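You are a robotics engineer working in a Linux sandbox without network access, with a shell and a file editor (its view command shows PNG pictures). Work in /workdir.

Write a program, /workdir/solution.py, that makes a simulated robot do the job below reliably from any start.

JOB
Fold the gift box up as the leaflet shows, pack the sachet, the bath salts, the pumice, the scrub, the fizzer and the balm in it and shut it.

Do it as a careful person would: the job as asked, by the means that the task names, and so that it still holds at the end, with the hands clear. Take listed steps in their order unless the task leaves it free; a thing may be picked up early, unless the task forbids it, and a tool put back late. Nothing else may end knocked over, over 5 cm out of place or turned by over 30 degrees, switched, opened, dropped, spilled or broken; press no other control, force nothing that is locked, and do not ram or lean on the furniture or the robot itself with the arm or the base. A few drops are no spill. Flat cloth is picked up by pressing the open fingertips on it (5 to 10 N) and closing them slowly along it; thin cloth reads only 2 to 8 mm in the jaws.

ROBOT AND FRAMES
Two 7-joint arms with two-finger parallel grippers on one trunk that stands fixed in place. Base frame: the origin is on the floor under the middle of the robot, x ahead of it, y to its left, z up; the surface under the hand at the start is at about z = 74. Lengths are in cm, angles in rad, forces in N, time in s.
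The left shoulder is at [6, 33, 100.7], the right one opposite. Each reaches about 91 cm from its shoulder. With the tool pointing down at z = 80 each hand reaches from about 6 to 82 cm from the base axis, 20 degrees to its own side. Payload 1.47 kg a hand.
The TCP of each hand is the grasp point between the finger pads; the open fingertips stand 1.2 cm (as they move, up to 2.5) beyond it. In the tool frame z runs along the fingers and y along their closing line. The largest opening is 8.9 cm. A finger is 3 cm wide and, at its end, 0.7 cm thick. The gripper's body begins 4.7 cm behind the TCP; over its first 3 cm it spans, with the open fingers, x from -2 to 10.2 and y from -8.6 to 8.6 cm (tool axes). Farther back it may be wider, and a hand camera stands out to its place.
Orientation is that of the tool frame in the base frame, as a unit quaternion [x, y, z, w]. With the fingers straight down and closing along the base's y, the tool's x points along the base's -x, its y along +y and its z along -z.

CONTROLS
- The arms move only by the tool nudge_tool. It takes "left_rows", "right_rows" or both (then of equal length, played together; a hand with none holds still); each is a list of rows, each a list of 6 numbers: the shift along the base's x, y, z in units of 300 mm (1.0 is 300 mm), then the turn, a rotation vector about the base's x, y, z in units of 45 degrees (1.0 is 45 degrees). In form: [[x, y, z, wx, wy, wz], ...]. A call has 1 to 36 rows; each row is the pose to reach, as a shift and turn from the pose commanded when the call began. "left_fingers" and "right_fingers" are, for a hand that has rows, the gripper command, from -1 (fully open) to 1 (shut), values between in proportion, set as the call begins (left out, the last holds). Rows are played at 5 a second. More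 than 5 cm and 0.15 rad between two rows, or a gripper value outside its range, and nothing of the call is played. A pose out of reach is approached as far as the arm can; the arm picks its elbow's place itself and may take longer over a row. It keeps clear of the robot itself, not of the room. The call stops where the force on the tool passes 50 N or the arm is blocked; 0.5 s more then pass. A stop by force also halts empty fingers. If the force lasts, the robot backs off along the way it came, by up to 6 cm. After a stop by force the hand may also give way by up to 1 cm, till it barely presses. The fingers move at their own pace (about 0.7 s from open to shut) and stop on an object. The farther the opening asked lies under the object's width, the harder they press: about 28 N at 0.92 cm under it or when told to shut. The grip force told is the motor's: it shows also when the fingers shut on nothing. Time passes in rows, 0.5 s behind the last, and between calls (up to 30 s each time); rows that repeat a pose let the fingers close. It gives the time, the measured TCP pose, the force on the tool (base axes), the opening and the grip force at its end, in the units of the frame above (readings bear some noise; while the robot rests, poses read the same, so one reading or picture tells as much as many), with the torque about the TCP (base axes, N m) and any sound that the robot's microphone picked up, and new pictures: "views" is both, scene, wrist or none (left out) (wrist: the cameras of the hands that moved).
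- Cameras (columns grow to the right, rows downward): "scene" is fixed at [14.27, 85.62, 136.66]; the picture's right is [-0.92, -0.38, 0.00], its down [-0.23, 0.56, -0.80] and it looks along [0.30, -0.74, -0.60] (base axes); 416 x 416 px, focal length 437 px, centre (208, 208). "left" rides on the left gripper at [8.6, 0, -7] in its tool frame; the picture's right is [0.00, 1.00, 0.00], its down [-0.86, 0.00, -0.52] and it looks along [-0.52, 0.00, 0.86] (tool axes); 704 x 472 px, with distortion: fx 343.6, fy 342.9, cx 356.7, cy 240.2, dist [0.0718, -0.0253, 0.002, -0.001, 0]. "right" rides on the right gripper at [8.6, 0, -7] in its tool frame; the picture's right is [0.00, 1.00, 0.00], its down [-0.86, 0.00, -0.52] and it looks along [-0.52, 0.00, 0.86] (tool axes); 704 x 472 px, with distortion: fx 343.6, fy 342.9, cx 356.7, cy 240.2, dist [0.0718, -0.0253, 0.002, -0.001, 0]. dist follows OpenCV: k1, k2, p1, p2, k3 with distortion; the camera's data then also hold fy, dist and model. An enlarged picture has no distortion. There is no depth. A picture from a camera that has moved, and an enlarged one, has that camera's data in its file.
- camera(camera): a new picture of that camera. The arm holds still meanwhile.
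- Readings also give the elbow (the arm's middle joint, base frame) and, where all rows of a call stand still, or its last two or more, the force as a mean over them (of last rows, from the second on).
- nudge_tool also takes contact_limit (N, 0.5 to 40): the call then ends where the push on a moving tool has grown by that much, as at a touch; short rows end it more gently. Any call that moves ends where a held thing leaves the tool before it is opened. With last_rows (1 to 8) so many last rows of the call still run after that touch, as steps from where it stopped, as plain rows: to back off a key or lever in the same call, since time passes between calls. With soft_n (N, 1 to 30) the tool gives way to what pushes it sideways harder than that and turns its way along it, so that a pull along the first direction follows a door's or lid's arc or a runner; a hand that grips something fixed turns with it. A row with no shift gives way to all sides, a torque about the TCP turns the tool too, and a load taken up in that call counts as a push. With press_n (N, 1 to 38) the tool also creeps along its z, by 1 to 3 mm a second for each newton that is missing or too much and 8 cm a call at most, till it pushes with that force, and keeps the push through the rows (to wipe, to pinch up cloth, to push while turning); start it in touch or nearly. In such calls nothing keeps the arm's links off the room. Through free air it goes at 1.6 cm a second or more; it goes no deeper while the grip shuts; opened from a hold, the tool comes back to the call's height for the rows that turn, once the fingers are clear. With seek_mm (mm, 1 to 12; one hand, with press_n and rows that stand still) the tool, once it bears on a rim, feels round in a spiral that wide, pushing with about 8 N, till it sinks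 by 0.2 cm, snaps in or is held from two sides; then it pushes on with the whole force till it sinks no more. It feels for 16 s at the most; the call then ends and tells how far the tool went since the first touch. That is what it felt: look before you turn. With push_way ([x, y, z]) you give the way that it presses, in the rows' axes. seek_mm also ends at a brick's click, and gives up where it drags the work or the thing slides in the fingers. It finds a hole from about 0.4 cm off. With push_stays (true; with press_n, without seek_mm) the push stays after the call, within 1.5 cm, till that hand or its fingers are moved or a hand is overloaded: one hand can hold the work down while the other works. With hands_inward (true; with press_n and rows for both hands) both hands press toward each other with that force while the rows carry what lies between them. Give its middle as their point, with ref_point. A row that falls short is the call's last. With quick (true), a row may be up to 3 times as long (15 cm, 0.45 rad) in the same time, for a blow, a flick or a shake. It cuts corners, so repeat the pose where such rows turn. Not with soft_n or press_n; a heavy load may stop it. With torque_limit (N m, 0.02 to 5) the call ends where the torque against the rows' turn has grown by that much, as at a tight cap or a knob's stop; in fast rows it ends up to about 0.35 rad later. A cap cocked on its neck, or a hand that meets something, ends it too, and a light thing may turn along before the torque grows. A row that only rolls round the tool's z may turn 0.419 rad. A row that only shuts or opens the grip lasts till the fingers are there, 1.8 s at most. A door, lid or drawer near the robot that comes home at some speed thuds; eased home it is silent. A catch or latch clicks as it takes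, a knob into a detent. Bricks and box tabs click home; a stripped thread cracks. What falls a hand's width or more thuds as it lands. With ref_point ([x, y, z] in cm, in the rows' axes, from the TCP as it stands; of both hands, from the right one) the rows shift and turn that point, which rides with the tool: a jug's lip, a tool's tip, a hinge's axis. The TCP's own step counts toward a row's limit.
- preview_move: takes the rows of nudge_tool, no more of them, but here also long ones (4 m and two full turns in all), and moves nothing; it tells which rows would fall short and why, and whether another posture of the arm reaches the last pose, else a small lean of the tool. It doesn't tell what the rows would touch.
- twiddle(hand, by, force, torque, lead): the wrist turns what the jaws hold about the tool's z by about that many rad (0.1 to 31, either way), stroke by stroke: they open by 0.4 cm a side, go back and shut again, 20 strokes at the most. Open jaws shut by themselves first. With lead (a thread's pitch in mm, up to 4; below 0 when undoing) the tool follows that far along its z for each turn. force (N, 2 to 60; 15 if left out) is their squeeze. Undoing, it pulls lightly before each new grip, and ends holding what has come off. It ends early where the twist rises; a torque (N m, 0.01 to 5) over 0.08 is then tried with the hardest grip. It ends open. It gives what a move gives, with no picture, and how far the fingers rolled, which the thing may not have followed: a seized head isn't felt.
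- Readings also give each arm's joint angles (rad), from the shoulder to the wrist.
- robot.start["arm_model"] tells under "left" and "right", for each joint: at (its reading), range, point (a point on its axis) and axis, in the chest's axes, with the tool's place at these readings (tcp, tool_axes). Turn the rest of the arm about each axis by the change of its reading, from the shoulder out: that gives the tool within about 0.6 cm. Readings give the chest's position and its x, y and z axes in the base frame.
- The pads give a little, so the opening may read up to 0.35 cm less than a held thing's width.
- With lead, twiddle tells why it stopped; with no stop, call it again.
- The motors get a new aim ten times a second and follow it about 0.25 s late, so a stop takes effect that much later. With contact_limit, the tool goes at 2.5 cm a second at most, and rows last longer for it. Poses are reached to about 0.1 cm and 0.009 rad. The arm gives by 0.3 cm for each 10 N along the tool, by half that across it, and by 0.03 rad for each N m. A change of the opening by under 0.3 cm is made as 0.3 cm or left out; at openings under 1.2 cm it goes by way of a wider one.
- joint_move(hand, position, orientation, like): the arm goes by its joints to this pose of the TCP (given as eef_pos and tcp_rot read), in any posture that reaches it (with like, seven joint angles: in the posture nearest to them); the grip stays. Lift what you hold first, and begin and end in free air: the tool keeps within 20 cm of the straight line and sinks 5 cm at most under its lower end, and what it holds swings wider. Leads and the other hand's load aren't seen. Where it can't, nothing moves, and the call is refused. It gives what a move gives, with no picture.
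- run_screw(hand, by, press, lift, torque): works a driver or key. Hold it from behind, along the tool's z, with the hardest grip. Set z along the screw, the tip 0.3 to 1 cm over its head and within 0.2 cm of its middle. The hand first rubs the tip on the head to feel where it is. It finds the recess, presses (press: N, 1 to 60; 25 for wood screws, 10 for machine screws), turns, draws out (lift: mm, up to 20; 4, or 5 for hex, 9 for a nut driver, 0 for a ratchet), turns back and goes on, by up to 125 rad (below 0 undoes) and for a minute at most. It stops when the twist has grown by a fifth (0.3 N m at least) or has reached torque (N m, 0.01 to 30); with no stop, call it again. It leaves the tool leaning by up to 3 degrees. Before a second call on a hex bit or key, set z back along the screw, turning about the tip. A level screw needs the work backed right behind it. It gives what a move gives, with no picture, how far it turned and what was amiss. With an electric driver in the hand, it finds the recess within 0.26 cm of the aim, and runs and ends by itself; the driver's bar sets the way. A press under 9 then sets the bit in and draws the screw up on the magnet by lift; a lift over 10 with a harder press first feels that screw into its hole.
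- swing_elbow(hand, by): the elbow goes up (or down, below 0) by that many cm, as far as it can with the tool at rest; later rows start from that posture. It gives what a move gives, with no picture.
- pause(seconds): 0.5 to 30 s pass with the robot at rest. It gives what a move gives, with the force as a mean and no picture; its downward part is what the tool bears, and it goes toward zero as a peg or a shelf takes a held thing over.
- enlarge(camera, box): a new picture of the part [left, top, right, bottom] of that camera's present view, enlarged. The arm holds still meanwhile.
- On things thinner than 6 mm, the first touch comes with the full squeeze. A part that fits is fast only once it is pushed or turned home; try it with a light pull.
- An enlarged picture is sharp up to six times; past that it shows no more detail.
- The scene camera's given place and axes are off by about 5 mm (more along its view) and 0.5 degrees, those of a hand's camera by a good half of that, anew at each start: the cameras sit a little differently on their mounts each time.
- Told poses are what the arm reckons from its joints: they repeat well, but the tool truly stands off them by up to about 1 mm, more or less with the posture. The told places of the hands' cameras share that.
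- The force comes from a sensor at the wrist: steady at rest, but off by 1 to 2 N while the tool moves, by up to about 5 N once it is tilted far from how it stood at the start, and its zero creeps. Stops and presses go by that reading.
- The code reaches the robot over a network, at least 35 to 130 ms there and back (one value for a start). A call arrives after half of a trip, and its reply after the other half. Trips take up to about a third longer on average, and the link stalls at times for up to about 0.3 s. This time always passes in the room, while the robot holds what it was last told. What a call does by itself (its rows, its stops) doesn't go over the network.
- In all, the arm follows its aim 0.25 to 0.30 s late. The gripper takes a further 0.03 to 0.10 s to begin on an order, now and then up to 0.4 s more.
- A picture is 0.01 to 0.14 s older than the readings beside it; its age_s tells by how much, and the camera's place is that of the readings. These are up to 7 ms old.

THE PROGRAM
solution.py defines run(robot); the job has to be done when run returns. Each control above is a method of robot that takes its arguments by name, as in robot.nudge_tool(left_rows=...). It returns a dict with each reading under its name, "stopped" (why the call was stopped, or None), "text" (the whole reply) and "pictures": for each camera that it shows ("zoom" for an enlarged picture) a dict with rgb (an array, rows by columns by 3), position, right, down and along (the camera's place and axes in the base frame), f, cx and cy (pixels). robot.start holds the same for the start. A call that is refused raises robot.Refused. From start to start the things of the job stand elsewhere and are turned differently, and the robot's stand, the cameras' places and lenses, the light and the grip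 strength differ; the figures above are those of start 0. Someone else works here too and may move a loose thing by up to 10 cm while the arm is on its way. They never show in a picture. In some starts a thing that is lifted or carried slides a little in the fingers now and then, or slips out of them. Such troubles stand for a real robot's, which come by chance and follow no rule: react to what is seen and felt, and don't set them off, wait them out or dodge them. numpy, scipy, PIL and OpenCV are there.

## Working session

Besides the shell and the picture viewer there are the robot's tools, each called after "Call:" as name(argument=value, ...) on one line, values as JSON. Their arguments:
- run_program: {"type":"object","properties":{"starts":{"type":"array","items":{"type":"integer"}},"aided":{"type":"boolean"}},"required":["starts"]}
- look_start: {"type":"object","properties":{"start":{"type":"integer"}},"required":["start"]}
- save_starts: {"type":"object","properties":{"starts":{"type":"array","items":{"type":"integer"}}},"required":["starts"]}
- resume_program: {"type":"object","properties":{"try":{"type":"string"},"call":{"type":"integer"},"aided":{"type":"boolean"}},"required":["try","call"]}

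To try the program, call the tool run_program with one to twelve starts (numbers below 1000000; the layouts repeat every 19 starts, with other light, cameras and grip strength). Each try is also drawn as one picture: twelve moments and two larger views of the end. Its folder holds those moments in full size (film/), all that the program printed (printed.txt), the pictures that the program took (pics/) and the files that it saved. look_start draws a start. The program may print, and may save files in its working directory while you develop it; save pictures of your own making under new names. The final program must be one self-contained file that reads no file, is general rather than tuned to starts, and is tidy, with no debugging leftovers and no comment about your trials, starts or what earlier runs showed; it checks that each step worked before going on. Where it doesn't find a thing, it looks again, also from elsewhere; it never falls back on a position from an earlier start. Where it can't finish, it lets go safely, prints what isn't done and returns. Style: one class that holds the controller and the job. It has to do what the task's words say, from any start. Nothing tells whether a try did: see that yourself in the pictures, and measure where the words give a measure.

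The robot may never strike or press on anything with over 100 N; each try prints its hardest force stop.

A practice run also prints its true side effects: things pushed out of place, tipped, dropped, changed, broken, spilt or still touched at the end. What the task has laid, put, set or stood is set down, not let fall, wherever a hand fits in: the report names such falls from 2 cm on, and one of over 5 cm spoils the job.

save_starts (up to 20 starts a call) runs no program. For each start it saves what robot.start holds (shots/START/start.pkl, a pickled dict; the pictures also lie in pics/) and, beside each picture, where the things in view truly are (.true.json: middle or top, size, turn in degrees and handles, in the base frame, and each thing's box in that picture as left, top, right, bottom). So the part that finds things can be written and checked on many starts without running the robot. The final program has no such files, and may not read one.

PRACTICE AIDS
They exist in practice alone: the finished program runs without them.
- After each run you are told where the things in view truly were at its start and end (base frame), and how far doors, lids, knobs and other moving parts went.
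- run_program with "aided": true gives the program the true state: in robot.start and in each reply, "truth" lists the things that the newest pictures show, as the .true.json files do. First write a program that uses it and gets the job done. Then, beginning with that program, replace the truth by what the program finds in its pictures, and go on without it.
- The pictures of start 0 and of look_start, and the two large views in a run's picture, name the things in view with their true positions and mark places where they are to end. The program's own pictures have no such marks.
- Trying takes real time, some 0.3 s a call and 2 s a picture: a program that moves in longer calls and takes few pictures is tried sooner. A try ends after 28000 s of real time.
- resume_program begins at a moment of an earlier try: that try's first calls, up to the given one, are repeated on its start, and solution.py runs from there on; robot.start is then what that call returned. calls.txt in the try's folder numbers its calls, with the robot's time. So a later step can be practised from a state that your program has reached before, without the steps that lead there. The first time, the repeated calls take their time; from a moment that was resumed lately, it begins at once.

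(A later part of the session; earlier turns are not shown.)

```bash
cd /workdir && cat src/e_pack.py src/f_job.py
```

```text
    # Packing

    def blobs(self, picture, name, centre, span):
        """Patches of an item's tint and outline within `span` of a place, the most distinct first."""
        item, cell = ITEMS[name], 0.15
        steps = np.arange(-span, span, cell)
        x, y = np.meshgrid(centre[0] + steps, centre[1] + steps)
        rays = self.project(picture, self.box, np.dstack([x, y, np.full_like(x, TABLE + 2)]))
        rgb = np.nan_to_num(self.sample(picture, picture['rgb'], rays)) + 8
        tints = np.log(rgb[..., ::2] / rgb[..., 1:2])
        distance = cv2.medianBlur(np.float32(np.linalg.norm(tints - item.tint, axis=2) + (rgb.max(2) < 45)), 5)
        disc, groups = cv2.getStructuringElement(cv2.MORPH_ELLIPSE, (7, 7)), []
        for limit in np.geomspace(0.04, 0.8, 36):
            mask = cv2.morphologyEx(np.uint8(distance < limit), cv2.MORPH_OPEN, disc)
            for outline in cv2.findContours(mask, cv2.RETR_LIST, cv2.CHAIN_APPROX_SIMPLE)[0]:
                middle, sides, heading = cv2.minAreaRect(outline)
                excess = cell * vec(max(sides), min(sides)) - (item.length, item.width)
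                area = -cv2.contourArea(outline, oriented=True)
                if excess.min() < -0.9 or excess.max() > 1.4 or area < 0.68 * sides[0] * sides[1]:
                    continue
                inside = cv2.fillPoly(np.zeros_like(mask), [outline], 1) > 0
                tint = np.median(tints[inside], axis=0)
                if min(ITEMS.values(), key=lambda other: math.dist(other.tint, tint)).tint != item.tint:
                    continue
                blob = Blob(vec(*centre[:2]) - span + cell * vec(*middle), heading + 90 * (sides[0] < sides[1]),
                            np.median(rgb[inside].max(1)))
                if blob.brightness < 68 or blob.place[0] < self.table_edge:
                    continue
                group = next((group for group in groups if math.dist(group[0].place, blob.place) < 1.5), None)
                if group:
                    group.append(blob)
                else:
                    groups.append([blob])
        return [group[len(group) // 2] for group in sorted(groups, key=len, reverse=True) if len(group) > 1]

    def packed(self, name):
        """Whether an item lies in the box, clear of where the wings and the flap come down."""
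        if name not in self.items:
            return False
        x, y, _ = np.transpose([self.local(vec(*point, TABLE)) for point in self.outline(name)])
        return abs(x).max() < 7.9 and -6.5 < y.min() and y.max() < 8.5

    def outline(self, name):
        (length, width, _, _), blob = ITEMS[name], self.items[name]
        ring = vec(*((cos(a), sin(a)) for a in range(0, 360, 15)))
        shape = ring if length == width else ring / abs(ring).max(1, keepdims=True)
        return blob.place + shape * (length / 2, width / 2) @ yawed(-blob.heading)[:2, :2]

    def sight(self, picture, name, centre, span):
        """Note where a picture shows an item; of the two grey ones, the pumice is the darker."""
        twins = [other for other in ITEMS if other != name and ITEMS[other].tint == ITEMS[name].tint]
        blobs = self.blobs(picture, name, centre, span)
        if name in self.items:
            blobs = [blob for blob in blobs if math.dist(blob.place, self.items[name].place) < 1.5][:1] or blobs
        del blobs[1 + len(twins):]
        if len(blobs) > 1 and not any(map(self.packed, [name] + twins)):
            blobs.sort(key=lambda blob: blob.brightness, reverse=name == 'scrub')
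            self.items[twins[0]] = blobs[1]
        blobs = [blob for blob in blobs
                 if all(math.dist(blob.place, self.items[twin].place) > 2.5 for twin in twins if twin in self.items)]
        if blobs:
            self.items[name] = blobs[0]
        return bool(blobs)

    def find_items(self, names, first=0):
        """Look over the table and into the box, from one place after another, till these items have been seen."""
        missing, x, y = list(names), self.box['x'], self.box['y']
        for name in names:
            self.items.pop(name, None)
        views = [(x + 4, -14, 42), (x - 2, y - 4, 30), (x + 14, -16, 36), (x - 8, -18, 34), (x, -2, 30)]
        for view in views[first:] + views[:first]:
            rot = tool(15, np.clip(view[0] - 25, 10, 33), 195)
            self.travel('right', (vec(*view) + (0, 0, TABLE) - rot @ LENS, rot), 20, OPEN)
            picture = self.shoot('right')
            missing = [name for name in missing if not self.sight(picture, name, view, 30)]
            if not missing:
                return

    def spy(self, name):
        """Look for an item from where the hand hovers over it, and from beside there in case of glare."""
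        start, rot = self.aim['right']
        for offset in ((0, 0, 0), (-6, 0, 2), (0, 6, 2)):
            self.move('right', [(start + offset, rot)])
            if self.sight(self.shoot('right'), name, self.items[name].place, 14):
                return True
        return False

    def room(self, name, place, azimuth, half):
        """How far a rectangle with these half sides, laid at a place, keeps from the card and the other items."""
        card = self.rims(self.frames(self.box), self.rim_panel > 0)[:, :2]
        points = np.vstack([card] + [self.outline(other) for other in self.items if other != name])
        return (abs((points - place) @ yawed(azimuth)[:2, :2]) - half).max(1).min()

    def free_slot(self, name, crosswise):
        """The place nearest to an item's slot that leaves room for it and for the fingers."""
        length, width, _, slot = ITEMS[name]
        fingers = (length / 2 + 1.6, 1.6) if crosswise else (1.6, width / 2 + 1.6)

        def cost(point):
            place = self.at((*point, 0), tool(0))[0][:2]
            room = min(self.room(name, place, self.box['yaw'], half) for half in (fingers, (length / 2, width / 2)))
            return math.dist(point, slot) - 30 * min(room, 0.3)

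        across, along = (middle + 0.4 * np.arange(-28, 29) for middle in slot)
        return min(((x, y) for x in across[abs(across) + length / 2 < 7.4] for y in along[abs(along) < 3.7]), key=cost)

    def plan_grip(self, name):
        """The grip's azimuth and lean, and whether it spans the item's length, for both taking and setting down."""
        (length, width, _, slot), (place, heading, _) = ITEMS[name], self.items[name]
        x, y = place - SHOULDER['right']
        radial = math.degrees(math.atan2(y, x))
        target = self.at((*slot, 0), tool(0))[0][:2]
        grips = [(radial + extra, False) for extra in range(-40, 81, 10)]
        if length > width:
            grips = [(radial + wrap(heading + extra - radial), extra % 180 > 0) for extra in (0, 90, 180, 270)]

        def cost(plan):
            azimuth, crosswise, lean = plan
            wrists = [math.dist(point - 27 * sin(lean) * vec(cos(way), sin(way)), SHOULDER['right'])
                      for point, way in ((place, azimuth), (target, self.box['yaw'] + 90 * crosswise))]
            strain = sum(abs(wrist - np.clip(wrist, 30, 69.5)) for wrist in wrists)
            twist = abs(azimuth - np.clip(azimuth, max(radial - 60, -20), radial + 90))
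            room = self.room(name, place, azimuth, (1.6, (length if crosswise else width) / 2 + 2.5))
            return (strain + twist / 5 - 3 * min(room, 0.5) + 0.5 * crosswise
                    + abs(lean) / 30 + abs(azimuth - radial - 10) / 200)

        return min(((*grip, lean) for grip in grips for lean in range(-15, 31, 3)), key=cost)

    def take(self, name):
        """Hover over an item, follow it if it has moved, and grip it; gives the grip's plan."""
        for _ in range(4):
            if name not in self.items:
                self.find_items([name])
                if name not in self.items:
                    raise RuntimeError('it is not in sight')
            (azimuth, crosswise, lean), before = self.plan_grip(name), self.items[name]
            span = ITEMS[name].length if crosswise else ITEMS[name].width
            rot = tool(azimuth, lean, azimuth + 180)
            self.travel('right', (vec(*before.place, TABLE + 12) - 2 * rot[:, 2], rot), 14, span + 2.4)
            if not self.spy(name):
                del self.items[name]
                continue
            place, heading, _ = self.items[name]
            if ITEMS[name].length > ITEMS[name].width:
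                azimuth += wrap(heading - before.heading, 180)
            if math.dist(place, before.place) < 1.2:
                break
        else:
            raise RuntimeError('it does not keep its place')
        rot = tool(azimuth, lean, azimuth + 180)
        low = vec(*place, TABLE + 1 + 1.6 * abs(sin(lean))) - rot @ tips(span)
        self.move('right', [(low + (0, 0, height), rot) for height in (8, 3)], step=2, hold=0)
        if self.move('right', [(low, rot)], contact_limit=6, hold=2) and self.gap('right', (low, rot)) > 0.6:
            raise RuntimeError('a finger has landed on something')
        for squeeze in (0.4, 0.8, 1.2):
            self.jaws('right', span - squeeze)
            if self.reading['right_gripper_force'] > 8:
                self.load = name
                return crosswise, lean
        raise RuntimeError('the jaws have missed it')

    def set_down(self):
        """Lower what the right hand holds till it touches, and let go of it."""
        place, rot = self.aim['right']
        lowest = (place + rot @ tips(self.reading['right_opening']))[2] - 1.6 * abs(rot[2, 0])
        self.shift('right', vec(0, 0, TABLE + 0.45 - lowest), contact_limit=4)
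        self.load = None
        self.jaws('right', self.reading['right_opening'] + 0.9)
        self.shift('right', -8 * rot[:, 2], step=1.5)

    def pack(self, name):
        """Carry an item, as low as it can go, to a free place in the box."""
        crosswise, lean = self.take(name)
        rot = tool(90 * crosswise, lean, 90 * crosswise + 180)
        offset = tips(self.reading['right_opening']) + (0, 0, 1.6 * abs(sin(lean)))
        del self.items[name]
        height = 4.3 if self.where('right')[1] < -12 else 7
        self.shift('right', vec(0, 0, height - 1), step=1.5)
        self.glide('right', self.at((0, -14, height), rot, offset), step=2)
        for _ in range(3):
            self.move('right', [self.at((0, -14, 7), rot, offset)], step=1.5)
            before = self.at((0, -14, 7), rot, offset)
            if not self.look('right') and not self.look('left'):
                self.busy.add('right')
                self.inspect()
                self.busy.discard('right')
            if math.dist(before[0], self.at((0, -14, 7), rot, offset)[0]) < 2:
                break
        x, y = self.free_slot(name, crosswise)
        self.move('right', [self.at(point, rot, offset) for point in ((x, y, 7), (x, y, 3.3))], step=1.5)
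        if self.reading['right_gripper_force'] < 2:
            raise RuntimeError('it has slipped out of the fingers')
        self.set_down()
        self.items[name] = Blob(self.at((x, y, 0), tool(0))[0][:2], self.box['yaw'], 0)
        self.shift('right', vec(0, 0, 4))
        self.spy(name)

    # Shutting

    def sweep_lid(self):
        """Push the lid up and over with the left fingers, and keep it pressed forward near its crease."""
        rot, edge = tool(90, 22, 90), tips() - (1.6, 0, 0)
        self.approach('right', (0, -13, 9), self.across_front(55), tips(), 0)
        self.move('right', [self.outer_pad(y, 3.5, 55, 0) for y in (-11, -8.75)], step=1.5)
        self.busy.add('right')
        self.travel('left', self.at((0, 28, 3), rot, edge), self.clearance('left') + 3, 0)
        self.move('left', [self.at(point, rot, edge) for point in ((0, 19, 3.5), (0, 15, 6.3))], step=1.2, hold=0)
        self.move('left', [self.at((0, 5.8, 6.3), rot, edge)], step=0.5)
        self.busy.add('left')
        self.press('left', 9, hold=4)
        self.press('left', 16, push_stays=True)

    def shut_lid(self):
        """Bring the lid down under one finger while the other curls the flap in behind the front wall."""
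        def pose(lid, inset, lean, above=0):
            rot, (spin, shift) = self.across_front(lean + lid - 90), self.panel('lid', back_wall=90, lid=lid)
            return self.at(spin @ (0, 28.3 - inset, -above) + shift, rot, fingertip(rot, (0, 1, 0), 3.4))

        self.outcomes = [dict(zip(LID, angles)) for angles in (
            (89, 91, 85), (88, 82, 85), (85, 85, 55), (70, 70, 55), (55, 50, 55), (40, 35, 55), (25, 20, 55))]
        self.sweep_lid()
        rot = self.across_front(55)
        self.move('right', [self.at((0, -16, 7), rot), self.at((0, -16, 14), rot), pose(62, 0, 42, 2)], 3.4)
        self.move('right', [pose(70, 0.5, 42), pose(70, 3.3, 42), pose(78, 3.3, 42)], step=0.4)
        self.move('right', [pose(78, 3.1, lean) for lean in (35, 28, 21, 14)] + [
            pose(lid, 2.8, lean) for lid, lean in ((81, 10), (84, 10), (87, 5), (89, 0), (90, 0))], step=0.4, hold=2)
        self.press('right', 12, hold=6)
        for hand in SHOULDER:
            self.lift_off(hand)
        self.inspect(self.outcomes)

    def is_shut(self):
        return self.box['back wall'] + self.box['lid'] > 175 and self.box['flap'] > 72

    # The job

    def let_go(self):
        """Set down what is held, draw the hands back along their fingers and lift them clear."""
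        for hand in sorted(SHOULDER, key=lambda hand: hand in self.busy):
            with contextlib.suppress(RuntimeError, self.robot.Refused):
                self.sync(hand)
                opening, grip = self.reading[hand + '_opening'], self.reading[hand + '_gripper_force']
                if hand == 'right' and self.load and grip > 2:
                    self.set_down()
                elif opening > 0.1 and grip > 8:
                    self.jaws(hand, min(opening + 1.5, OPEN))
                self.shift(hand, -4 * self.aim[hand][1][:, 2])
                self.lift_off(hand, 5)
        self.load = None
        self.busy.clear()

    def ensure(self, what, done, action, *arguments, tries=3):
        """Repeat a step until it shows to have worked."""
        self.outcomes = []
        for _ in range(tries):
            if done():
                return
            try:
                action(*arguments)
            except (RuntimeError, self.robot.Refused) as trouble:
                print(f'{what}: {trouble}')
                self.let_go()
                with contextlib.suppress(RuntimeError, self.robot.Refused):
                    self.inspect([{}] + self.outcomes)
        if not done():
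            raise RuntimeError(f'{what} has failed')

    def bent(self, name, angle):
        return lambda: self.box[name] > angle

    def prepare(self):
        self.survey()
        self.ensure('calibrating the hand cameras', lambda: ('left', 0) in self.box, self.calibrate)

    def fold_sides(self):
        for k, room in ((NEAR, 16), (FAR, 10)):
            goal, wall = self.spot(room, 18, 22, 35), SIDE[k] + ' wall'
            if k == NEAR or self.box['x'] > 52:
                self.ensure('laying the blank square', lambda: not self.misplaced(goal), self.lay_blank, goal, tries=5)
            self.ensure('the ' + wall, self.bent(wall, 70), self.fold_wall, k)

    def fold_ears(self):
        for end, k in (('back', FAR), ('back', NEAR), ('front', NEAR), ('front', FAR)):
            ear = f'{SIDE[k]} {end} ear'
            self.ensure('the ' + ear, self.bent(ear, 68), self.fold_ear, k, end)
        for k in (FAR, NEAR):
            self.seat_ear(k)

    def fold_front(self):
        self.ensure('the front wall', lambda: self.clicks >= 2 and self.box['front wall'] > 80, self.lock_front)

    def fold_back(self):
        self.bring_round(0)
        self.ensure('lifting the lid', self.lid_is_up, self.lift_lid)
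        self.ensure('the back wall', self.bent('back wall', 27), self.steer_lid, (88, 20, -16), (37, 23, 3))

    def fold_lid(self):
        x, _ = self.spot(*FOOTPRINT)
        for k, yaw in ((FAR, np.clip(1.5 * (x - 36), 0, 32)), (NEAR, np.clip(x - 54, -12, 0))):
            wing = SIDE[k] + ' wing'
            self.bring_round(yaw)
            self.ensure('the ' + wing, self.bent(wing, 66), self.twist_wing, k)
            self.ensure('the ' + wing, self.bent(wing, 91), self.crease_wing, k)
        self.bring_round(0)
        relaxed = self.box['back wall'] - 6, self.box['lid'], 55
        self.ensure('the flap', self.bent('flap', 42), self.steer_lid, (22, 10, 105), relaxed)
        self.release_front()

    def bring_round(self, yaw):
        goal = self.spot(*FOOTPRINT)
        self.ensure('moving the box within reach', lambda: not self.misplaced(goal, yaw), self.slide_box, goal, yaw)

    def pack_all(self):
        self.find_items(ITEMS)
        for _ in range(3):
            for name in ITEMS:
                self.ensure('packing the ' + name, lambda: self.packed(name), self.pack, name, tries=5)
            laid = dict(self.items)
            self.find_items(ITEMS, first=1)
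            self.items = {**laid, **self.items}
            if all(map(self.packed, ITEMS)):
                return
        raise RuntimeError('not everything stays in the box')

    def shut(self):
        self.ensure('shutting the lid', self.is_shut, self.shut_lid)

    def stages(self):
        return [('finding the blank', self.prepare), ('the side walls', self.fold_sides), ('the ears', self.fold_ears),
                ('the front wall', self.fold_front), ('the back wall', self.fold_back),
                ('the wings and the flap', self.fold_lid), ('packing', self.pack_all), ('shutting the lid', self.shut)]

    def work(self):
        stages = self.stages()
        for index, (_, stage) in enumerate(stages):
            try:
                stage()
            except (RuntimeError, self.robot.Refused) as trouble:
                self.let_go()
                print(f'Stopped, since {trouble}. Not done:', ', '.join(what for what, _ in stages[index:]))
                return
        print('The box is folded, packed and shut.')
```

```bash
cd /workdir && cat src/c_see.py
```

```text
    # The card as the cameras see it

    def frames(self, state):
        """For each panel, the rotation and shift that take it from the flat blank to the base frame."""
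        frames = {}
        for name, (parent, point, (u, v), _) in PANELS.items():
            if parent is None:
                frames[name] = yawed(state['yaw']), vec(state['x'], state['y'], TABLE)
            else:
                (rot, shift), fold = frames[parent], turn((v, -u, 0), state[name])
                pivot = vec(*point, CARD / 2)
                frames[name] = rot @ fold, shift + rot @ (pivot - fold @ pivot)
        return frames

    @staticmethod
    def eye(picture, state):
        """Place and axes of a picture's camera, corrected for how it sits on its mount."""
        axes = np.column_stack([picture['right'], picture['down'], picture['along']])
        error = vec(*(state.get((picture['camera'], i), 0) for i in range(6)))
        return picture['position'] + axes @ error[:3], axes @ turn(error[3:], 1)

    def project(self, picture, state, points):
        """Base-frame points as directions (x / z, y / z) from the camera."""
        place, axes = self.eye(picture, state)
        seen = (points - place) @ axes
        return seen[..., :2] / np.maximum(seen[..., 2:], 1e-3)

    @staticmethod
    def sample(picture, image, rays):
        """The image's values in a two-dimensional array of directions; nan outside the picture."""
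        x, y = np.moveaxis(np.clip(rays, -1.4, 1.4), -1, 0)
        k1, k2, p1, p2, k3 = picture.get('dist', np.zeros(5))
        r = x * x + y * y
        gain = 1 + r * (k1 + r * (k2 + r * k3))
        u = picture['cx'] + picture['f'] * (x * gain + 2 * p1 * x * y + p2 * (r + 2 * x * x))
        v = picture['cy'] + picture.get('fy', picture['f']) * (y * gain + p1 * (r + 2 * y * y) + 2 * p2 * x * y)
        return cv2.remap(image, np.float32(u - 0.5), np.float32(v - 0.5), cv2.INTER_LINEAR,
                         borderValue=(math.nan,) * 3)

    def prepared(self, picture, camera):
        """The picture with measures of greenness added, and the hand's own fingers blanked out."""
        rgb = cv2.GaussianBlur(np.float32(picture['rgb']), (0, 0), 0.8)
        picture = {key: np.asarray(value) for key, value in picture.items() if value is not None}
        picture['camera'] = camera
        if camera in SHOULDER:
            (place, rot), opening = self.pose_of(camera), self.reading[camera + '_opening']
            half, end = opening / 2, tips(opening)[2] + 0.2
            for side in (-1, 1):
                corners = vec(*((x, side * y, z) for x in (-1.8, 1.8) for y, z in (
                    (half - 0.3, end), (half + 1.1, end), (half + 2.2, -1.5), (half - 0.6, -4.5), (half + 4.5, -4.5))))
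                rays = self.project(picture, {}, place + corners @ rot.T)
                pixels = rays * picture['f'] + (picture['cx'], picture['cy'])
                cv2.fillConvexPoly(rgb, cv2.convexHull(np.int32(pixels)), (math.nan,) * 3)
        red, green, blue = cv2.split(rgb)
        return {**picture, 'rgb': rgb, 'contrast': green - red,
                'green': np.minimum(green - red, 2 * (green - blue) + 4) / (green + red + 12)}

    def first_hit(self, picture, state, frames, rays):
        """Depth of the card along each direction, and whether a green face is met there, not a cut edge."""
        place, axes = self.eye(picture, state)
        ways = np.column_stack([rays, np.ones(len(rays))]) @ axes.T
        depth, face = np.full(len(rays), np.inf), np.zeros(len(rays), bool)
        for name, (rot, shift) in frames.items():
            normals, limits = self.bounds[name]
            rate = ways @ (rot @ normals.T)
            room = limits - normals @ (rot.T @ (place - shift))
            crossing = room / np.where(abs(rate) < 1e-9, 1e-9, rate)
            entry = np.where(rate < 0, crossing, -np.inf)
            first = entry.max(1)
            hit = (first < np.where(rate < 0, np.inf, crossing).min(1)) & (first > 0) & (first < depth)
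            depth[hit], face[hit] = first[hit], ~self.cut[name][entry.argmax(1)[hit]]
        return depth, face

    def rims(self, frames, picked=slice(None), ahead=0.0):
        """Base-frame points on the panels' outlines."""
        index = self.rim_panel[picked]
        rots, shifts = (np.array(part)[index] for part in zip(*frames.values()))
        return np.einsum('nij,nj->ni', rots, self.rim[picked] + ahead * self.rim_way[picked]) + shifts

    def match(self, picture, state, radius):
        """Find the borders of green that the model predicts, each within `radius` pixels along its normal.

        Gives the outline points in view, their normals, where the borders were seen, and which were found.
        """
        frames, pixel = self.frames(state), 1 / picture['f']
        place, axes = self.eye(picture, state)
        points = self.rims(frames)
        rays = self.project(picture, state, points)
        normals = (self.project(picture, state, self.rims(frames, ahead=0.1)) - rays)[:, ::-1] * (1, -1)
        normals /= np.linalg.norm(normals, axis=1, keepdims=True) + 1e-12
        picked = np.flatnonzero(np.isfinite(self.sample(picture, picture['green'], rays[None])[0]))
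        points, rays, normals = points[picked], rays[picked], normals[picked]
        depth = (points - place) @ axes[:, 2]
        (_, ahead), (_, behind), (front, just_ahead), (rear, just_behind) = (
            self.first_hit(picture, state, frames, rays + normals * pixel * step) for step in (2, -2, 0.2, -0.2))
        shown = (ahead != behind) & (ahead == just_ahead) & (behind == just_behind)
        shown &= abs(np.minimum(front, rear) - depth) < 0.4
        picked, rays, normals = picked[shown], rays[shown], (normals * np.where(ahead, 1, -1)[:, None])[shown]
        if not len(picked):
            return picked, normals, rays, np.zeros(0, bool)
        steps = np.arange(-radius - 2, radius + 2.1, 0.5)
        grid = rays[:, None] + normals[:, None] * steps[:, None] * pixel
        green, contrast = (self.sample(picture, picture[key], grid) for key in ('green', 'contrast'))
        inner, outer = green[:, 8:], green[:, :-8]
        slope = np.nan_to_num(contrast[:, 5:-3] - contrast[:, 3:-5]).clip(0)
        slope *= (inner > 0.1) & (outer < 0.45 * inner)
        best = (slope * np.exp(-(steps[4:-4] / radius) ** 2)).argmax(1)
        weight = slope ** 3 * (abs(np.arange(slope.shape[1]) - best[:, None]) <= 3)
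        offset = weight @ steps[4:-4] / (weight.sum(1) + 1e-9)
        return picked, normals, rays + normals * offset[:, None] * pixel, slope.max(1) > 2.5

    def fit(self, pictures, state, spreads, radii=(12, 8, 5, 3, 3)):
        """Refine the state's entries named in `spreads` (how far each may be off) against the pictures."""
        state, keys = dict(state), list(spreads)
        spread, guess = vec(*spreads.values()), vec(*(state.setdefault(key, 0.0) for key in keys))
        for radius in radii:
            found = [[part[hit] for part in parts]
                     for *parts, hit in (self.match(picture, state, radius) for picture in pictures)]

            def misses(values):
                trial = {**state, **dict(zip(keys, values))}
                frames = self.frames(trial)
                return np.concatenate([
                    ((self.project(picture, trial, self.rims(frames, picked)) - seen) * normals).sum(1)
                    * picture['f'] for picture, (picked, normals, seen) in zip(pictures, found)])

            values = vec(*(state[key] for key in keys))
            miss = misses(values)
            slopes = np.column_stack([(misses(values + step) - miss) / 0.01 for step in 0.01 * np.eye(len(keys))])
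            change = np.zeros(len(keys))
            for scale in (radius, radius / 2, radius / 3, radius / 4):
                weighted = slopes.T * 0.1 / (1 + ((miss + slopes @ change) / scale) ** 2) ** 2
                change = np.linalg.solve(weighted @ slopes + np.diag(spread ** -2.0),
                                         (guess - values) / spread ** 2 - weighted @ miss)
            state.update(zip(keys, values + change))
        return state

    def support(self, pictures, state, panels=PANELS):
        """How many of these panels' predicted borders the pictures show, and how many they should."""
        chosen = np.isin(self.rim_panel, [list(PANELS).index(name) for name in panels])
        found = np.concatenate([hit[chosen[picked]]
                                for picked, _, _, hit in (self.match(p, state, 2) for p in pictures)])
        return found.sum(), len(found)

    def search(self, pictures, state, span, step, yaws):
        """The place, within `span` of the state's, where the most of the card falls on green."""
        frames = self.frames({**state, 'x': 0, 'y': 0, 'yaw': 0})
        points = self.rims(frames, np.flatnonzero(self.rim[:, 2] > 0)[::4])
        offsets = np.arange(-span, span + 0.01, step)
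        places = vec(*((state['x'] + dx, state['y'] + dy, 0) for dx in offsets for dy in offsets))
        scores = np.zeros((len(yaws), len(places)))
        for picture in pictures:
            votes = cv2.blur(np.nan_to_num(np.sign(picture['green'] - 0.1)), (5, 5))
            for row, yaw in zip(scores, yaws):
                rays = self.project(picture, state, places[:, None] + points @ yawed(yaw).T)
                row += np.nan_to_num(self.sample(picture, votes, rays)).mean(1)
        i, j = np.unravel_index(scores.argmax(), scores.shape)
        return {**state, 'x': places[j, 0], 'y': places[j, 1], 'yaw': yaws[i]}

    def build_model(self):
        """Each panel as a convex solid, and points along the outlines of both its faces."""
        self.bounds, self.cut, rim, ways, owners = {}, {}, [], [], []
        for index, (name, (_, _, _, outline)) in enumerate(PANELS.items()):
            corners = vec(*outline)
            creases = [(vec(*point), vec(*way)) for other, (parent, point, way, _) in PANELS.items()
                       if parent and name in (other, parent)]
            normals, limits, cut = [(0, 0, 1), (0, 0, -1)], [CARD, 0], [False, False]
            for a, b in zip(corners, np.roll(corners, -1, 0)):
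                length = np.linalg.norm(b - a)
                way = (b - a) / length
                normal = vec(way[1], -way[0])
                normal *= np.sign(normal @ (a - corners.mean(0)))
                crease = any(max(abs((a - point) @ out), abs((b - point) @ out)) < 0.1 for point, out in creases)
                normals.append((*normal, 0))
                limits.append(normal @ a + 0.1 * crease)
                cut.append(not crease)
                for along in np.arange(0.4, length - 0.3, 0.7):
                    rim += [(*(a + way * along + normal * 0.1 * crease), z) for z in (0, CARD)]
                    ways += [(*way, 0)] * 2
                    owners += [index] * 2
            self.bounds[name], self.cut[name] = (vec(*normals), vec(*limits)), np.array(cut)
        self.rim, self.rim_way, self.rim_panel = vec(*rim), vec(*ways), np.array(owners)
```

```bash
cd /workdir && cat src/d_fold.py
```

```text
    # Finding the box and room for it

    def shoot(self, camera):
        return self.prepared(self.call('camera', camera=camera)['pictures'][camera], camera)

    def best_fit(self, pictures, starts, guesses):
        """The fit that the pictures bear out best, and the share of its borders that they show."""
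        fits = []
        for start in starts:
            for guess in guesses:
                state = {**start, **guess}
                spreads = {name: 2.5 for name in PANELS if abs(state[name]) > 4}
                spreads.update(dict.fromkeys(guess, 15), x=1.0, y=1.0, yaw=3.0)
                state = self.fit(pictures, state, spreads, (16, 12, 8, 5, 3, 3))
                fits.append((state, *self.support(pictures, state)))
        state, found, shown = max(fits, key=lambda fit: 3 * fit[1] - fit[2])
        return state, found / max(shown, 20)

    def look(self, hand, guesses=({},)):
        """Update the box from a picture of one hand; tells whether it shows the box about where it was."""
        state, share = self.best_fit([self.shoot(hand)], [self.box], guesses)
        if share > 0.6:
            self.box = state
        return share > 0.6

    def inspect(self, guesses=({},)):
        """Look at the box with each hand that is free, and search round about if it isn't where it was."""
        hands = [hand for hand in SHOULDER if hand not in self.busy]
        self.box.update(guesses[0])
        for _ in range(3):
            for hand in hands:
                self.park(hand)
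            pictures = [self.shoot(hand) for hand in hands]
            state, share = self.best_fit(pictures, [self.box], guesses)
            if share < 0.65:
                found = self.find(pictures + [self.shoot('scene')], self.box, 15, self.box['yaw'])
                state, share = self.best_fit(pictures, [self.box, found], guesses)
            moved = self.misplaced((state['x'], state['y']), state['yaw'])
            if share > 0.25:
                self.box = state
            if share > 0.45 and not moved:
                return
        if share <= 0.25:
            raise RuntimeError('the box is not in sight')

    def find(self, pictures, state, span, heading):
        state = self.search(pictures, state, span, 2.5, heading + np.arange(-45, 46, 9.0))
        return self.search(pictures, state, 3, 1, state['yaw'] + np.arange(-9, 10, 3.0))

    def locate_blank(self, pictures):
        """Search the whole table for the flat blank, any way round."""
        starts = [self.find(pictures, {**self.box, 'x': 50, 'y': 10}, 35, heading) for heading in (-90, 0, 90, 180)]
        self.box, share = self.best_fit(pictures, starts, [{}])
        if share <= 0.45:
            self.box.update(x=np.clip(self.box['x'], 35, 65), y=np.clip(self.box['y'], 0, 30))
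        return share > 0.45

    def map_table(self, pictures):
        """Mark the bare table on a 1 cm grid: what some picture shows as the blank or as the wood round it.

        Parts of the floor can look like wood, so the table's near edge is judged by whole rows of the grid.
        """
        free, strips = np.zeros(GRID.shape[:2], bool), []
        for picture in pictures:
            rays = self.project(picture, self.box, GRID)
            red, green, blue = np.moveaxis(self.sample(picture, picture['rgb'], rays), -1, 0)
            depth, _ = self.first_hit(picture, self.box, self.frames(self.box), rays.reshape(-1, 2))
            outside = cv2.distanceTransform(np.uint8(np.isinf(depth).reshape(red.shape)), cv2.DIST_L2, 3)
            yellow, warmth = green - blue, (green - blue) / (red + green + blue + 30)
            beside = (outside > 1) & (outside < 4) & (red > 70)
            if beside.sum() > 40:
                free |= (outside <= 1) | (warmth > 0.6 * np.percentile(warmth[beside], 60)) & (red > green - 3)
                strips.append(np.where(outside > 1, yellow / np.percentile(yellow[beside], 60), 1)[:, 60:140])
        wood = np.ma.median(np.ma.masked_invalid(np.hstack(strips)), axis=1).filled(0) > 0.7
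        self.table_edge = np.flatnonzero(~wood[:int(self.box['x'])]).max(initial=0) + 1
        free[:self.table_edge] = False
        self.free = cv2.morphologyEx(cv2.medianBlur(np.uint8(free), 3), cv2.MORPH_CLOSE, np.ones((1, 9), np.uint8))

    def spot(self, near, far, front, back):
        """Where the box, with this much room on each side, lies on bare table and both arms work best."""
        taken = cv2.boxFilter(np.float32(1 - self.free), -1, (front + back + 1, near + far + 1),
                              anchor=(front, near), normalize=False)
        places = GRID[..., :2]
        stretch = np.linalg.norm(places - SHOULDER['right'], axis=2) - 64
        cost = taken + 0.5 * np.linalg.norm(places - (43, 20), axis=2) + stretch.clip(0)
        return places.reshape(-1, 2)[cost.argmin()]

    def survey(self):
        """Find the blank and the bare table round it; where it doesn't show, look from other places."""
        pictures = [self.prepared(picture, camera) for camera, picture in self.robot.start['pictures'].items()]
        self.locate_blank(pictures)
        self.unwind('left', self.viewing(2, 16, 50, downward(0)))
        self.swing_in_right()
        for _ in range(3):
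            before, pictures = (self.box['x'], self.box['y']), [self.shoot('right')]
            for *view, opening in ((2, 16, 50, downward(0), OPEN), (6, 0, 50, downward(-20), 0),
                                   (max(-15, 40 - self.box['x']), 6, 48, downward(0), 0),
                                   (6, 12, 50, tool(30, 25, 210), OPEN)):
                self.move('left', [self.viewing(*view)], opening)
                pictures.append(self.shoot('left'))
            if self.locate_blank(pictures) and math.dist(before, (self.box['x'], self.box['y'])) < 5:
                return self.map_table(pictures)
        raise RuntimeError('the blank is not in sight')

    def misplaced(self, goal, yaw=0.0):
        return math.dist(goal, (self.box['x'], self.box['y'])) > 2.5 or abs(self.box['yaw'] - yaw) > 6

    def carried(self, point, goal, yaw, count):
        """The places and turns through which a point of the box passes as the box slides to the goal."""
        start = vec(self.box['x'], self.box['y'], 0)
        spins = ((t, yawed((yaw - self.box['yaw']) * t)) for t in np.arange(1, count + 1) / count)
        return [(start + t * (vec(*goal, 0) - start) + spin @ (point - start), spin) for t, spin in spins]

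    def lay_blank(self, goal):
        """Slide the blank square under the fingertips of both hands, which aim beyond since the card lags."""
        self.steady_with_right(0, -10.5, 0, 12)
        self.hold('left', 0, 18, tool(0), 0, 12)
        rows, beyond = {}, goal + 0.1 * (goal - vec(self.box['x'], self.box['y']))
        for hand in SHOULDER:
            place, rot = self.pose_of(hand)
            start = place + rot @ tips()
            path = self.carried(start, beyond, -0.3 * self.box['yaw'], 32)
            rows[hand + '_rows'] = [[*((point - start) / 30).tolist(), 0, 0, 0] for point, _ in path + path[-1:] * 2]
        self.call('nudge_tool', **rows, press_n=12, push_way=[0, 0, -1])
        self.box.update(x=goal[0], y=goal[1], yaw=0.0)
        for hand in SHOULDER:
            self.lift_off(hand)
        self.inspect()

    def calibrate(self):
        """Find how the hand cameras sit on their mounts, from views of the flat blank."""
        pictures = []
        self.travel('left', self.viewing(2, 24, 40, downward(0)), 14)
        for hand, views in (('right', [(1, -9, 30, downward(40)), (-2, -6, 24, downward(85))]),
                            ('left', [(2, 10, 34, downward(0)), (0, 16, 24, tool(90))])):
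            for view in views:
                self.travel(hand, self.viewing(*view), 14, OPEN)
                pictures.append(self.shoot(hand))
            self.park(hand)
            pictures.append(self.shoot(hand))
        spreads = {(hand, i): 0.3 for hand in SHOULDER for i in range(6)}
        state = self.fit(pictures, self.box, {**spreads, 'x': 1, 'y': 1, 'yaw': 3})
        if any(found < 0.5 * shown for found, shown in (self.support([picture], state) for picture in pictures)):
            raise RuntimeError('the pictures of the blank disagree')
        self.box = state

    # Folding

    def panel(self, name, **angles):
        """A panel's rotation and shift in the box frame, with some creases at other angles than now."""
        angles = {key.replace('_', ' '): angle for key, angle in angles.items()}
        rot, shift = self.frames({**self.box, **angles, 'x': 0, 'y': 0, 'yaw': 0})[name]
        return rot, shift - (0, 0, TABLE)

    def steady_with_right(self, x, y, opening, force):
        """Hold the card with the right hand leant well out of the left one's way."""
        shoulder = self.local(vec(*SHOULDER['right'], TABLE))
        toward = -90 - self.box['yaw'] - np.clip(2.5 * (math.dist(shoulder[:2], (x, y)) - 72), 0, 25)
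        self.hold('right', x, y, tool(toward + 180, 40, toward), opening, force)

    def catch_edge(self, hand, azimuth, crease, width, along, camera, top):
        """Hook a flat panel by its cut edge with one pad, and bend it up enough for a finger to get under it.

        The pad aims as far beyond the edge as it takes to push with about 16 N, since a stretched arm gives more.
        """
        out, rot = vec(cos(azimuth), sin(azimuth), 0), tool(camera, 3, azimuth)
        pad = fingertip(rot, out, OPEN)

        def pose(distance, z):
            return self.at(out * distance + along + (0, 0, z), rot, pad)

        def arc(z):
            return pose(edge - width + (1 - beyond / width) * math.sqrt(width ** 2 - z * z),
                        floor + z * (1 - 0.8 * z / width ** 2))

        self.approach(hand, out * (crease + width + 0.7) + along + (0, 0, 5), rot, pad, OPEN)
        self.move(hand, [pose(crease + width + 0.6, 0.8)], step=1.5, hold=3)
        zero = self.force(hand)
        self.move(hand, [pose(crease + width + 0.6, 0.1)])
        self.press(hand, 5, hold=4)
        for distance in crease + width - vec(0.8, 1.1, 1.4, 1.7):
            self.press(hand, 5, [pose(distance, 0.1)], step=0.25, hold=2)
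            push = (self.force(hand) - zero) @ out
            if push > 7:
                break
        edge, floor = self.where(hand, pad) @ out, self.where(hand, pad)[2]
        beyond = np.clip(16 * (edge - distance) / max(push, 7), 0.9, 1.7)
        self.aim[hand] = pose(distance, floor - 0.15)
        self.move(hand, [arc(z) for z in (0, 0, 0.1, 0.25, 0.5, 0.8, 1.1, 1.4)], hold=2)
        angles = np.arange(math.degrees(math.asin(1.4 / width)) + 5, top + 2, 5)
        self.move(hand, [arc(width * sin(angle)) for angle in angles], step=0.6, hold=12)
        z = width * sin(top)
        self.move(hand, [pose(self.where(hand, pad) @ out + 2, z + 0.5), pose(edge + 1, z + 1), pose(edge + 2, z + 3)])
        self.sync(hand)

    def fold_wall(self, k):
        wall, out = SIDE[k] + ' wall', vec(k, 0, 0)
        ears = [f'{SIDE[k]} {end} ear' for end in ('front', 'back')]
        self.outcomes = [{wall: angle, **dict.fromkeys(ears, bent)} for angle, bent in ((85, -20), (60, 0), (30, 0))]
        self.steady_with_right(-4.5 * k, -3, 0, 35)
        if self.box[wall] < 18:
            self.catch_edge('left', 90 - 90 * k, 9.65, 4.82, vec(0, -3, 0), 90, 65)
            self.look('left', guesses=[{wall: angle} for angle in (30, 15, 0)])
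            if self.box[wall] < 18:
                raise RuntimeError(f'the edge of the {wall} slipped off the pad')
        rot = self.eased('left', (15 * k, -3, 0), tool(90))
        face = fingertip(rot, -out, back=True)

        def pose(x, z):
            return self.at((k * x, -3, z), rot, face)

        def arc(angle, radius=3.8):
            return pose(9.65 + radius * cos(angle) + 0.15 * sin(angle), 0.15 + radius * sin(angle) - 0.15 * cos(angle))

        self.press('right', 26, push_stays=True)
        self.travel('left', pose(15.4, 6), 10, opening=0)
        rising = [pose(10.4 + 4.82 * cos(a), 4.82 * sin(a) - 2 + a / 100) for a in range(30, 96, 5)]
        over = [arc(a) for a in (*range(100, 131, 5), *range(134, 160, 4), 160)]
        self.move('left', [pose(15.4, 0.6)] + rising + over)
        self.wait(8)
        self.move('left', [arc(a) for a in range(140, 89, -10)] + [pose(12, 4), pose(12, 9)])
        self.lift_off('right')
        self.inspect(self.outcomes)

    def fold_ear(self, k, end):
        """Sweep an ear inward with the shut fingers; the back ears fall to the left hand.

        They lean so as to push it low down: a higher push would tip its wall in and wedge it on the flat card.
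        """
        ear, wall = f'{SIDE[k]} {end} ear', SIDE[k] + ' wall'
        hand, e = ('left', 1) if end == 'back' else ('right', -1)
        self.outcomes = [{ear: angle, wall: self.box[wall]} for angle in (87, 110, 60, 30, 0)]
        if end == 'back' and 'right' not in self.busy:
            self.steady_with_right(0, -6, 5, 22)
        if end == 'front':
            self.steady_with_left()
        rot = self.eased(hand, (11.5 * k, 9 * e, 0), tool(-60 * e * (k == FAR), 45, 90 * e))

        def point(angle, gap=0.0):
            normal = vec(k * cos(angle), e * sin(angle), 0)
            hinge = vec(k * (9.85 + 2 * cos(min(self.box[wall], 90))), 7.8 * e,
                        np.interp(angle, (5, 75), (0.9, 2)) + girth(rot, (0, 0, 1)))
            return hinge + 4.3 * vec(-k * sin(angle), e * cos(angle), 0) + normal * (girth(rot, normal) + 0.15 + gap)

        def sweep(*angles, **options):
            return self.move(hand, [self.at(point(angle), rot) for angle in np.linspace(*angles)], **options)

        first = min(self.box[ear], 5) - 5
        self.approach(hand, point(first, 1.6) + (0, 0, 8), rot, tips(), 0)
        self.move(hand, [self.at(point(first, 1.6), rot)], hold=2)
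        if sweep(first, 75, 12, contact_limit=4):
            raise RuntimeError('it has wedged on the flat card')
        sweep(85, 148, 7)
        self.wait(7)
        sweep(140, 60, 5)
        self.inspect(self.outcomes)

    def steady_with_left(self):
        if 'right' in self.busy:
            self.lift_off('right')
            self.park('right')
        if 'left' not in self.busy:
            self.hold('left', 0, 3, tool(90, 15, 90), 6, 25)

    def seat_ear(self, k):
        """Push a front ear down onto the base, which draws its wall upright."""
        wall = SIDE[k] + ' wall'
        rot = self.eased('right', (6 * k, -7.8, 0), tool(-60))
        self.steady_with_left()
        points = [vec(k * (9.65 + 4.65 * cos(a) - 3.6 * sin(a)), -7.8, 0.15 + 4.65 * sin(a) + 3.6 * cos(a))
                  for a in np.linspace(min(self.box[wall], 86) - 6, 94, 6)]
        self.travel('right', self.at(points[0], rot), 12, opening=0)
        self.move('right', [self.at(point, rot) for point in points], hold=6)
        self.inspect([{wall: 88}])

    def across_front(self, lean=0):
        """Right jaws across the front wall: leant out over it, and toward the robot if the box stands far off."""
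        distance = math.dist(self.local(vec(*SHOULDER['right'], TABLE))[:2], (0, -6))
        return turn((1, 0, 0), lean) @ tool(0, np.clip(2.5 * (distance - 67), 0, 18), 180)

    def outer_pad(self, y, z, lean, opening):
        rot = self.across_front(lean)
        return self.at((0, y, z), rot, fingertip(rot, (0, -1, 0), opening))

    def raise_front(self):
        """Swing the front panels up with the shut fingers, which unlike open ones don't give way."""
        rot = tool(0)
        if self.free_edge()[1] < 1.2:
            self.catch_edge('right', -90, 13.3, 5.05, vec(0, 0, 0), 0, 60)
            self.look('right', guesses=[dict(zip(FRONT, (0, a, a))) for a in (12, 20, 0)])
        reach, height = self.free_edge()
        if height < 1.2:
            raise RuntimeError('the edge of the inner wall slipped off the pad')
        back = fingertip(rot, (0, 1, 0), back=True)
        radius, first = math.hypot(reach, height) - 0.15, math.degrees(math.atan2(height, reach))
        self.travel('right', self.at((0, -19.6, 8), rot, back), 12, 0)
        self.move('right', [self.at(point, rot, back) for point in (
            (0, -19.4, 0.4),
            *((0, -8.45 - radius * cos(a), radius * sin(a) - 1.6) for a in np.linspace(max(first, 12), 80, 14)))])
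        self.move('right', [self.outer_pad(-8.8, 7.8, 25, 0), self.outer_pad(-6.8, 7.5, 45, 0)], step=0.7, hold=10)
        self.move('right', [self.outer_pad(-14.2, 5.8, 45, 0)], step=1.5)

    def roll_front(self):
        """Keep the front wall upright with one pad while the other finger rolls the inner wall over the ears.

        That finger slides up close to the creases before it goes down, so that it bends the narrow wall top too.
        """
        if self.box['front wall'] < 40:
            self.raise_front()
        else:
            self.approach('right', (0, -16, 12), self.across_front(45), tips(), 5)
        self.move('right', [self.outer_pad(-16, 4, 45, 5)], 5, hold=3)
        self.move('right', [self.outer_pad(*pose, 5) for pose in ((-13, 3.4, 50), (-11, 3.8, 60), (-8.7, 4.2, 60))],
                  step=0.7)
        for y, z, lean, opening in ((-8.65, 3.9, 50, 4.4), (-8.6, 3.85, 42, 3.6), (-8.6, 3.95, 32, 2.8),
                                    (-8.5, 3.9, 22, 2.3), (-8.45, 3.6, 18, 2.3), (-8.45, 3.2, 15, 2.3),
                                    (-8.45, 2.4, 8, 2.3), (-8.45, 1.5, 0, 2.3)):
            self.move('right', [self.outer_pad(y, z, lean, opening)], opening, step=0.5)
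            if self.force('right')[2] > 22:
                raise RuntimeError('the inner wall has landed on an ear')

    def lock_front(self):
        """Fold the inner wall down, pinch it home against the front wall and press its tabs into the base.

        Its edge jams on the base short of home; rocking the pinch lifts it free again and again.
        """
        self.outcomes = [dict(zip(FRONT, angles)) for angles in (
            (90, 85, 95), (50, 55, 50), (50, 50, 15), (45, 25, 10), (15, 20, 15))]
        self.steady_with_left()
        self.roll_front()
        self.move('right', [self.outer_pad(-8.4, 1.5, 0, 2)], 0, hold=4)
        force = 15
        for _ in range(9):
            for lean in (8, -1):
                self.move('right', [self.outer_pad(-8.35, 1.5, lean, self.reading['right_opening'])], hold=2)
            if self.clicks < 2 and self.reading['right_opening'] < 1.05:
                self.press('right', force)
                force = min(force + 11, 36)
            if self.clicks >= 2:
                del self.outcomes[1:]
                break
        if force > 15:
            self.press('right', 2, hold=8)
        self.jaws('right', 2.2)
        for hand in ('right', 'left'):
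            self.lift_off(hand)
        self.inspect(self.outcomes)

    def free_edge(self):
        """How far the inner wall's cut edge lies in front of the base, and how high."""
        rot, shift = self.panel('inner wall')
        _, y, z = rot @ (0, -18.35, CARD / 2) + shift
        return -8.15 - y, z - CARD / 2

    def pinch_front(self):
        """Hold the box by its finished front wall."""
        if 'right' not in self.busy:
            self.approach('right', (0, -7.8, 9), self.across_front(), tips(), 3.2)
            self.move('right', [self.at((0, -7.8, 2.4), self.across_front())], step=1.5)
            self.busy.add('right')
            if not 0.6 < self.jaws('right', 0) < 1.3:
                raise RuntimeError('the front wall is not in the jaws')

    def release_front(self):
        if 'right' in self.busy:
            self.jaws('right', 3)
            self.lift_off('right')

    def lift_lid(self):
        """Lift the lid by the cut edge of its flap, so that it keeps enough of a slant for the flap to be gripped."""
        self.outcomes = [dict(zip(LID, (0, lid, flap))) for lid in (22, 11, 0) for flap in (0, 25)]
        self.pinch_front()
        self.catch_edge('left', 90, 12.95, 19.35, vec(0, 0, 0), 0, 55)
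        self.inspect(self.outcomes)

    def steer_lid(self, bent, relaxed):
        """Grip the flap; by it, take the back wall, the lid and the flap to the bent angles and ease them back."""
        def pose(angles, away=0):
            rot, shift = self.panel('flap', **dict(zip(LID, angles)))
            return self.at(rot @ (0, 30.3 + away, CARD / 2) + shift, pointing(-rot[:, 1], (1, 0, 0)))

        rest = [self.box[name] for name in LID]
        self.outcomes = [dict(zip(LID, angles)) for angles in np.linspace(relaxed, rest, 4)]
        rest[2] = max(rest[2], 45 - rest[0] - rest[1])
        self.pinch_front()
        self.travel('left', pose(rest, 5), self.clearance('left'), 6)
        self.move('left', [pose(rest)])
        if self.jaws('left', 0) > 0.15:
            self.move('left', [pose(angles) for angles in np.linspace(rest, bent, 18)])
            self.wait(7)
            self.move('left', [pose(angles) for angles in np.linspace(bent, relaxed, 8)])
            rest = relaxed
        self.jaws('left', 3)
        self.move('left', [pose(rest, 5)])
        self.inspect(self.outcomes)

    def slide_box(self, goal, yaw):
        self.pinch_front()
        place, rot = self.aim['right']
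        self.move('right', [(point, spin @ rot) for point, spin in self.carried(place, goal, yaw, 8)], step=1)
        self.box.update(x=goal[0], y=goal[1], yaw=yaw)
        self.inspect()

    def lid_guesses(self, name, angles):
        return [{name: angle, 'back wall': self.box['back wall'], 'lid': self.box['lid']} for angle in angles]

    def twist_wing(self, k):
        """Grip a wing from above and turn it about its crease."""
        wing = SIDE[k] + ' wing'

        def pose(angle, away=0):
            rot, shift = self.panel(wing, **{wing: angle})
            way = -rot @ (k * sin(20), cos(20), 0)
            return self.at(rot @ (11.9 * k, 24.2, CARD / 2) + shift - way * away, pointing(way, rot[:, 0]))

        self.outcomes = self.lid_guesses(wing, (79, 55, 25, 0))
        self.pinch_front()
        first = self.box[wing]
        self.travel('left', pose(first, 6), self.clearance('left'), 5)
        self.move('left', [pose(first)])
        if self.jaws('left', 0) > 0.15:
            self.move('left', [pose(angle) for angle in np.linspace(first, 135, 22)])
            self.wait(7)
            self.move('left', [pose(angle) for angle in np.linspace(135, 85, 8)])
            first = 85
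        self.jaws('left', 2.5)
        self.move('left', [pose(first, 9)])
        self.inspect(self.outcomes)

    def crease_wing(self, k):
        """Squeeze a half-folded wing flat onto the lid, so that it springs back to a little past square."""
        wing = SIDE[k] + ' wing'
        rot, shift = self.panel('lid')
        out, up, inside = k * rot[:, 0], rot[:, 1], rot[:, 2]

        def pose(roll, opening, away=0, slack=0.0):
            across, side = sin(roll) * out + cos(roll) * inside, cos(roll) * out - sin(roll) * inside
            way, width = -cos(30) * up - sin(30) * side, cos(30) * side - sin(30) * up
            point = rot @ (7 * k, 25.4, 0) + shift + 1.6 * width + across * opening / 2 - way * away
            return self.at(point, pointing(way, k * width), tips(opening + slack))

        self.outcomes = self.lid_guesses(wing, (100, 80))
        self.pinch_front()
        self.travel('left', pose(45, 4.8, 7, 2.5), self.clearance('left'), 7.3)
        self.move('left', [pose(45, 4.8, 0, 2.5)], step=1.5)
        for roll, opening in ((42, 4.0), (33, 3.2), (22, 2.4), (14, 1.6)):
            self.move('left', [pose(roll, opening)], opening, hold=2)
        self.move('left', [pose(8, 0.6)], 0, hold=2)
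        self.wait(5)
        self.move('left', [pose(25, 3.5)], 3.5)
        self.move('left', [pose(45, 4.8, 0, 2.5)], 7.3, hold=2)
        self.move('left', [pose(45, 4.8, 8, 2.5)])
        self.inspect(self.outcomes)
```

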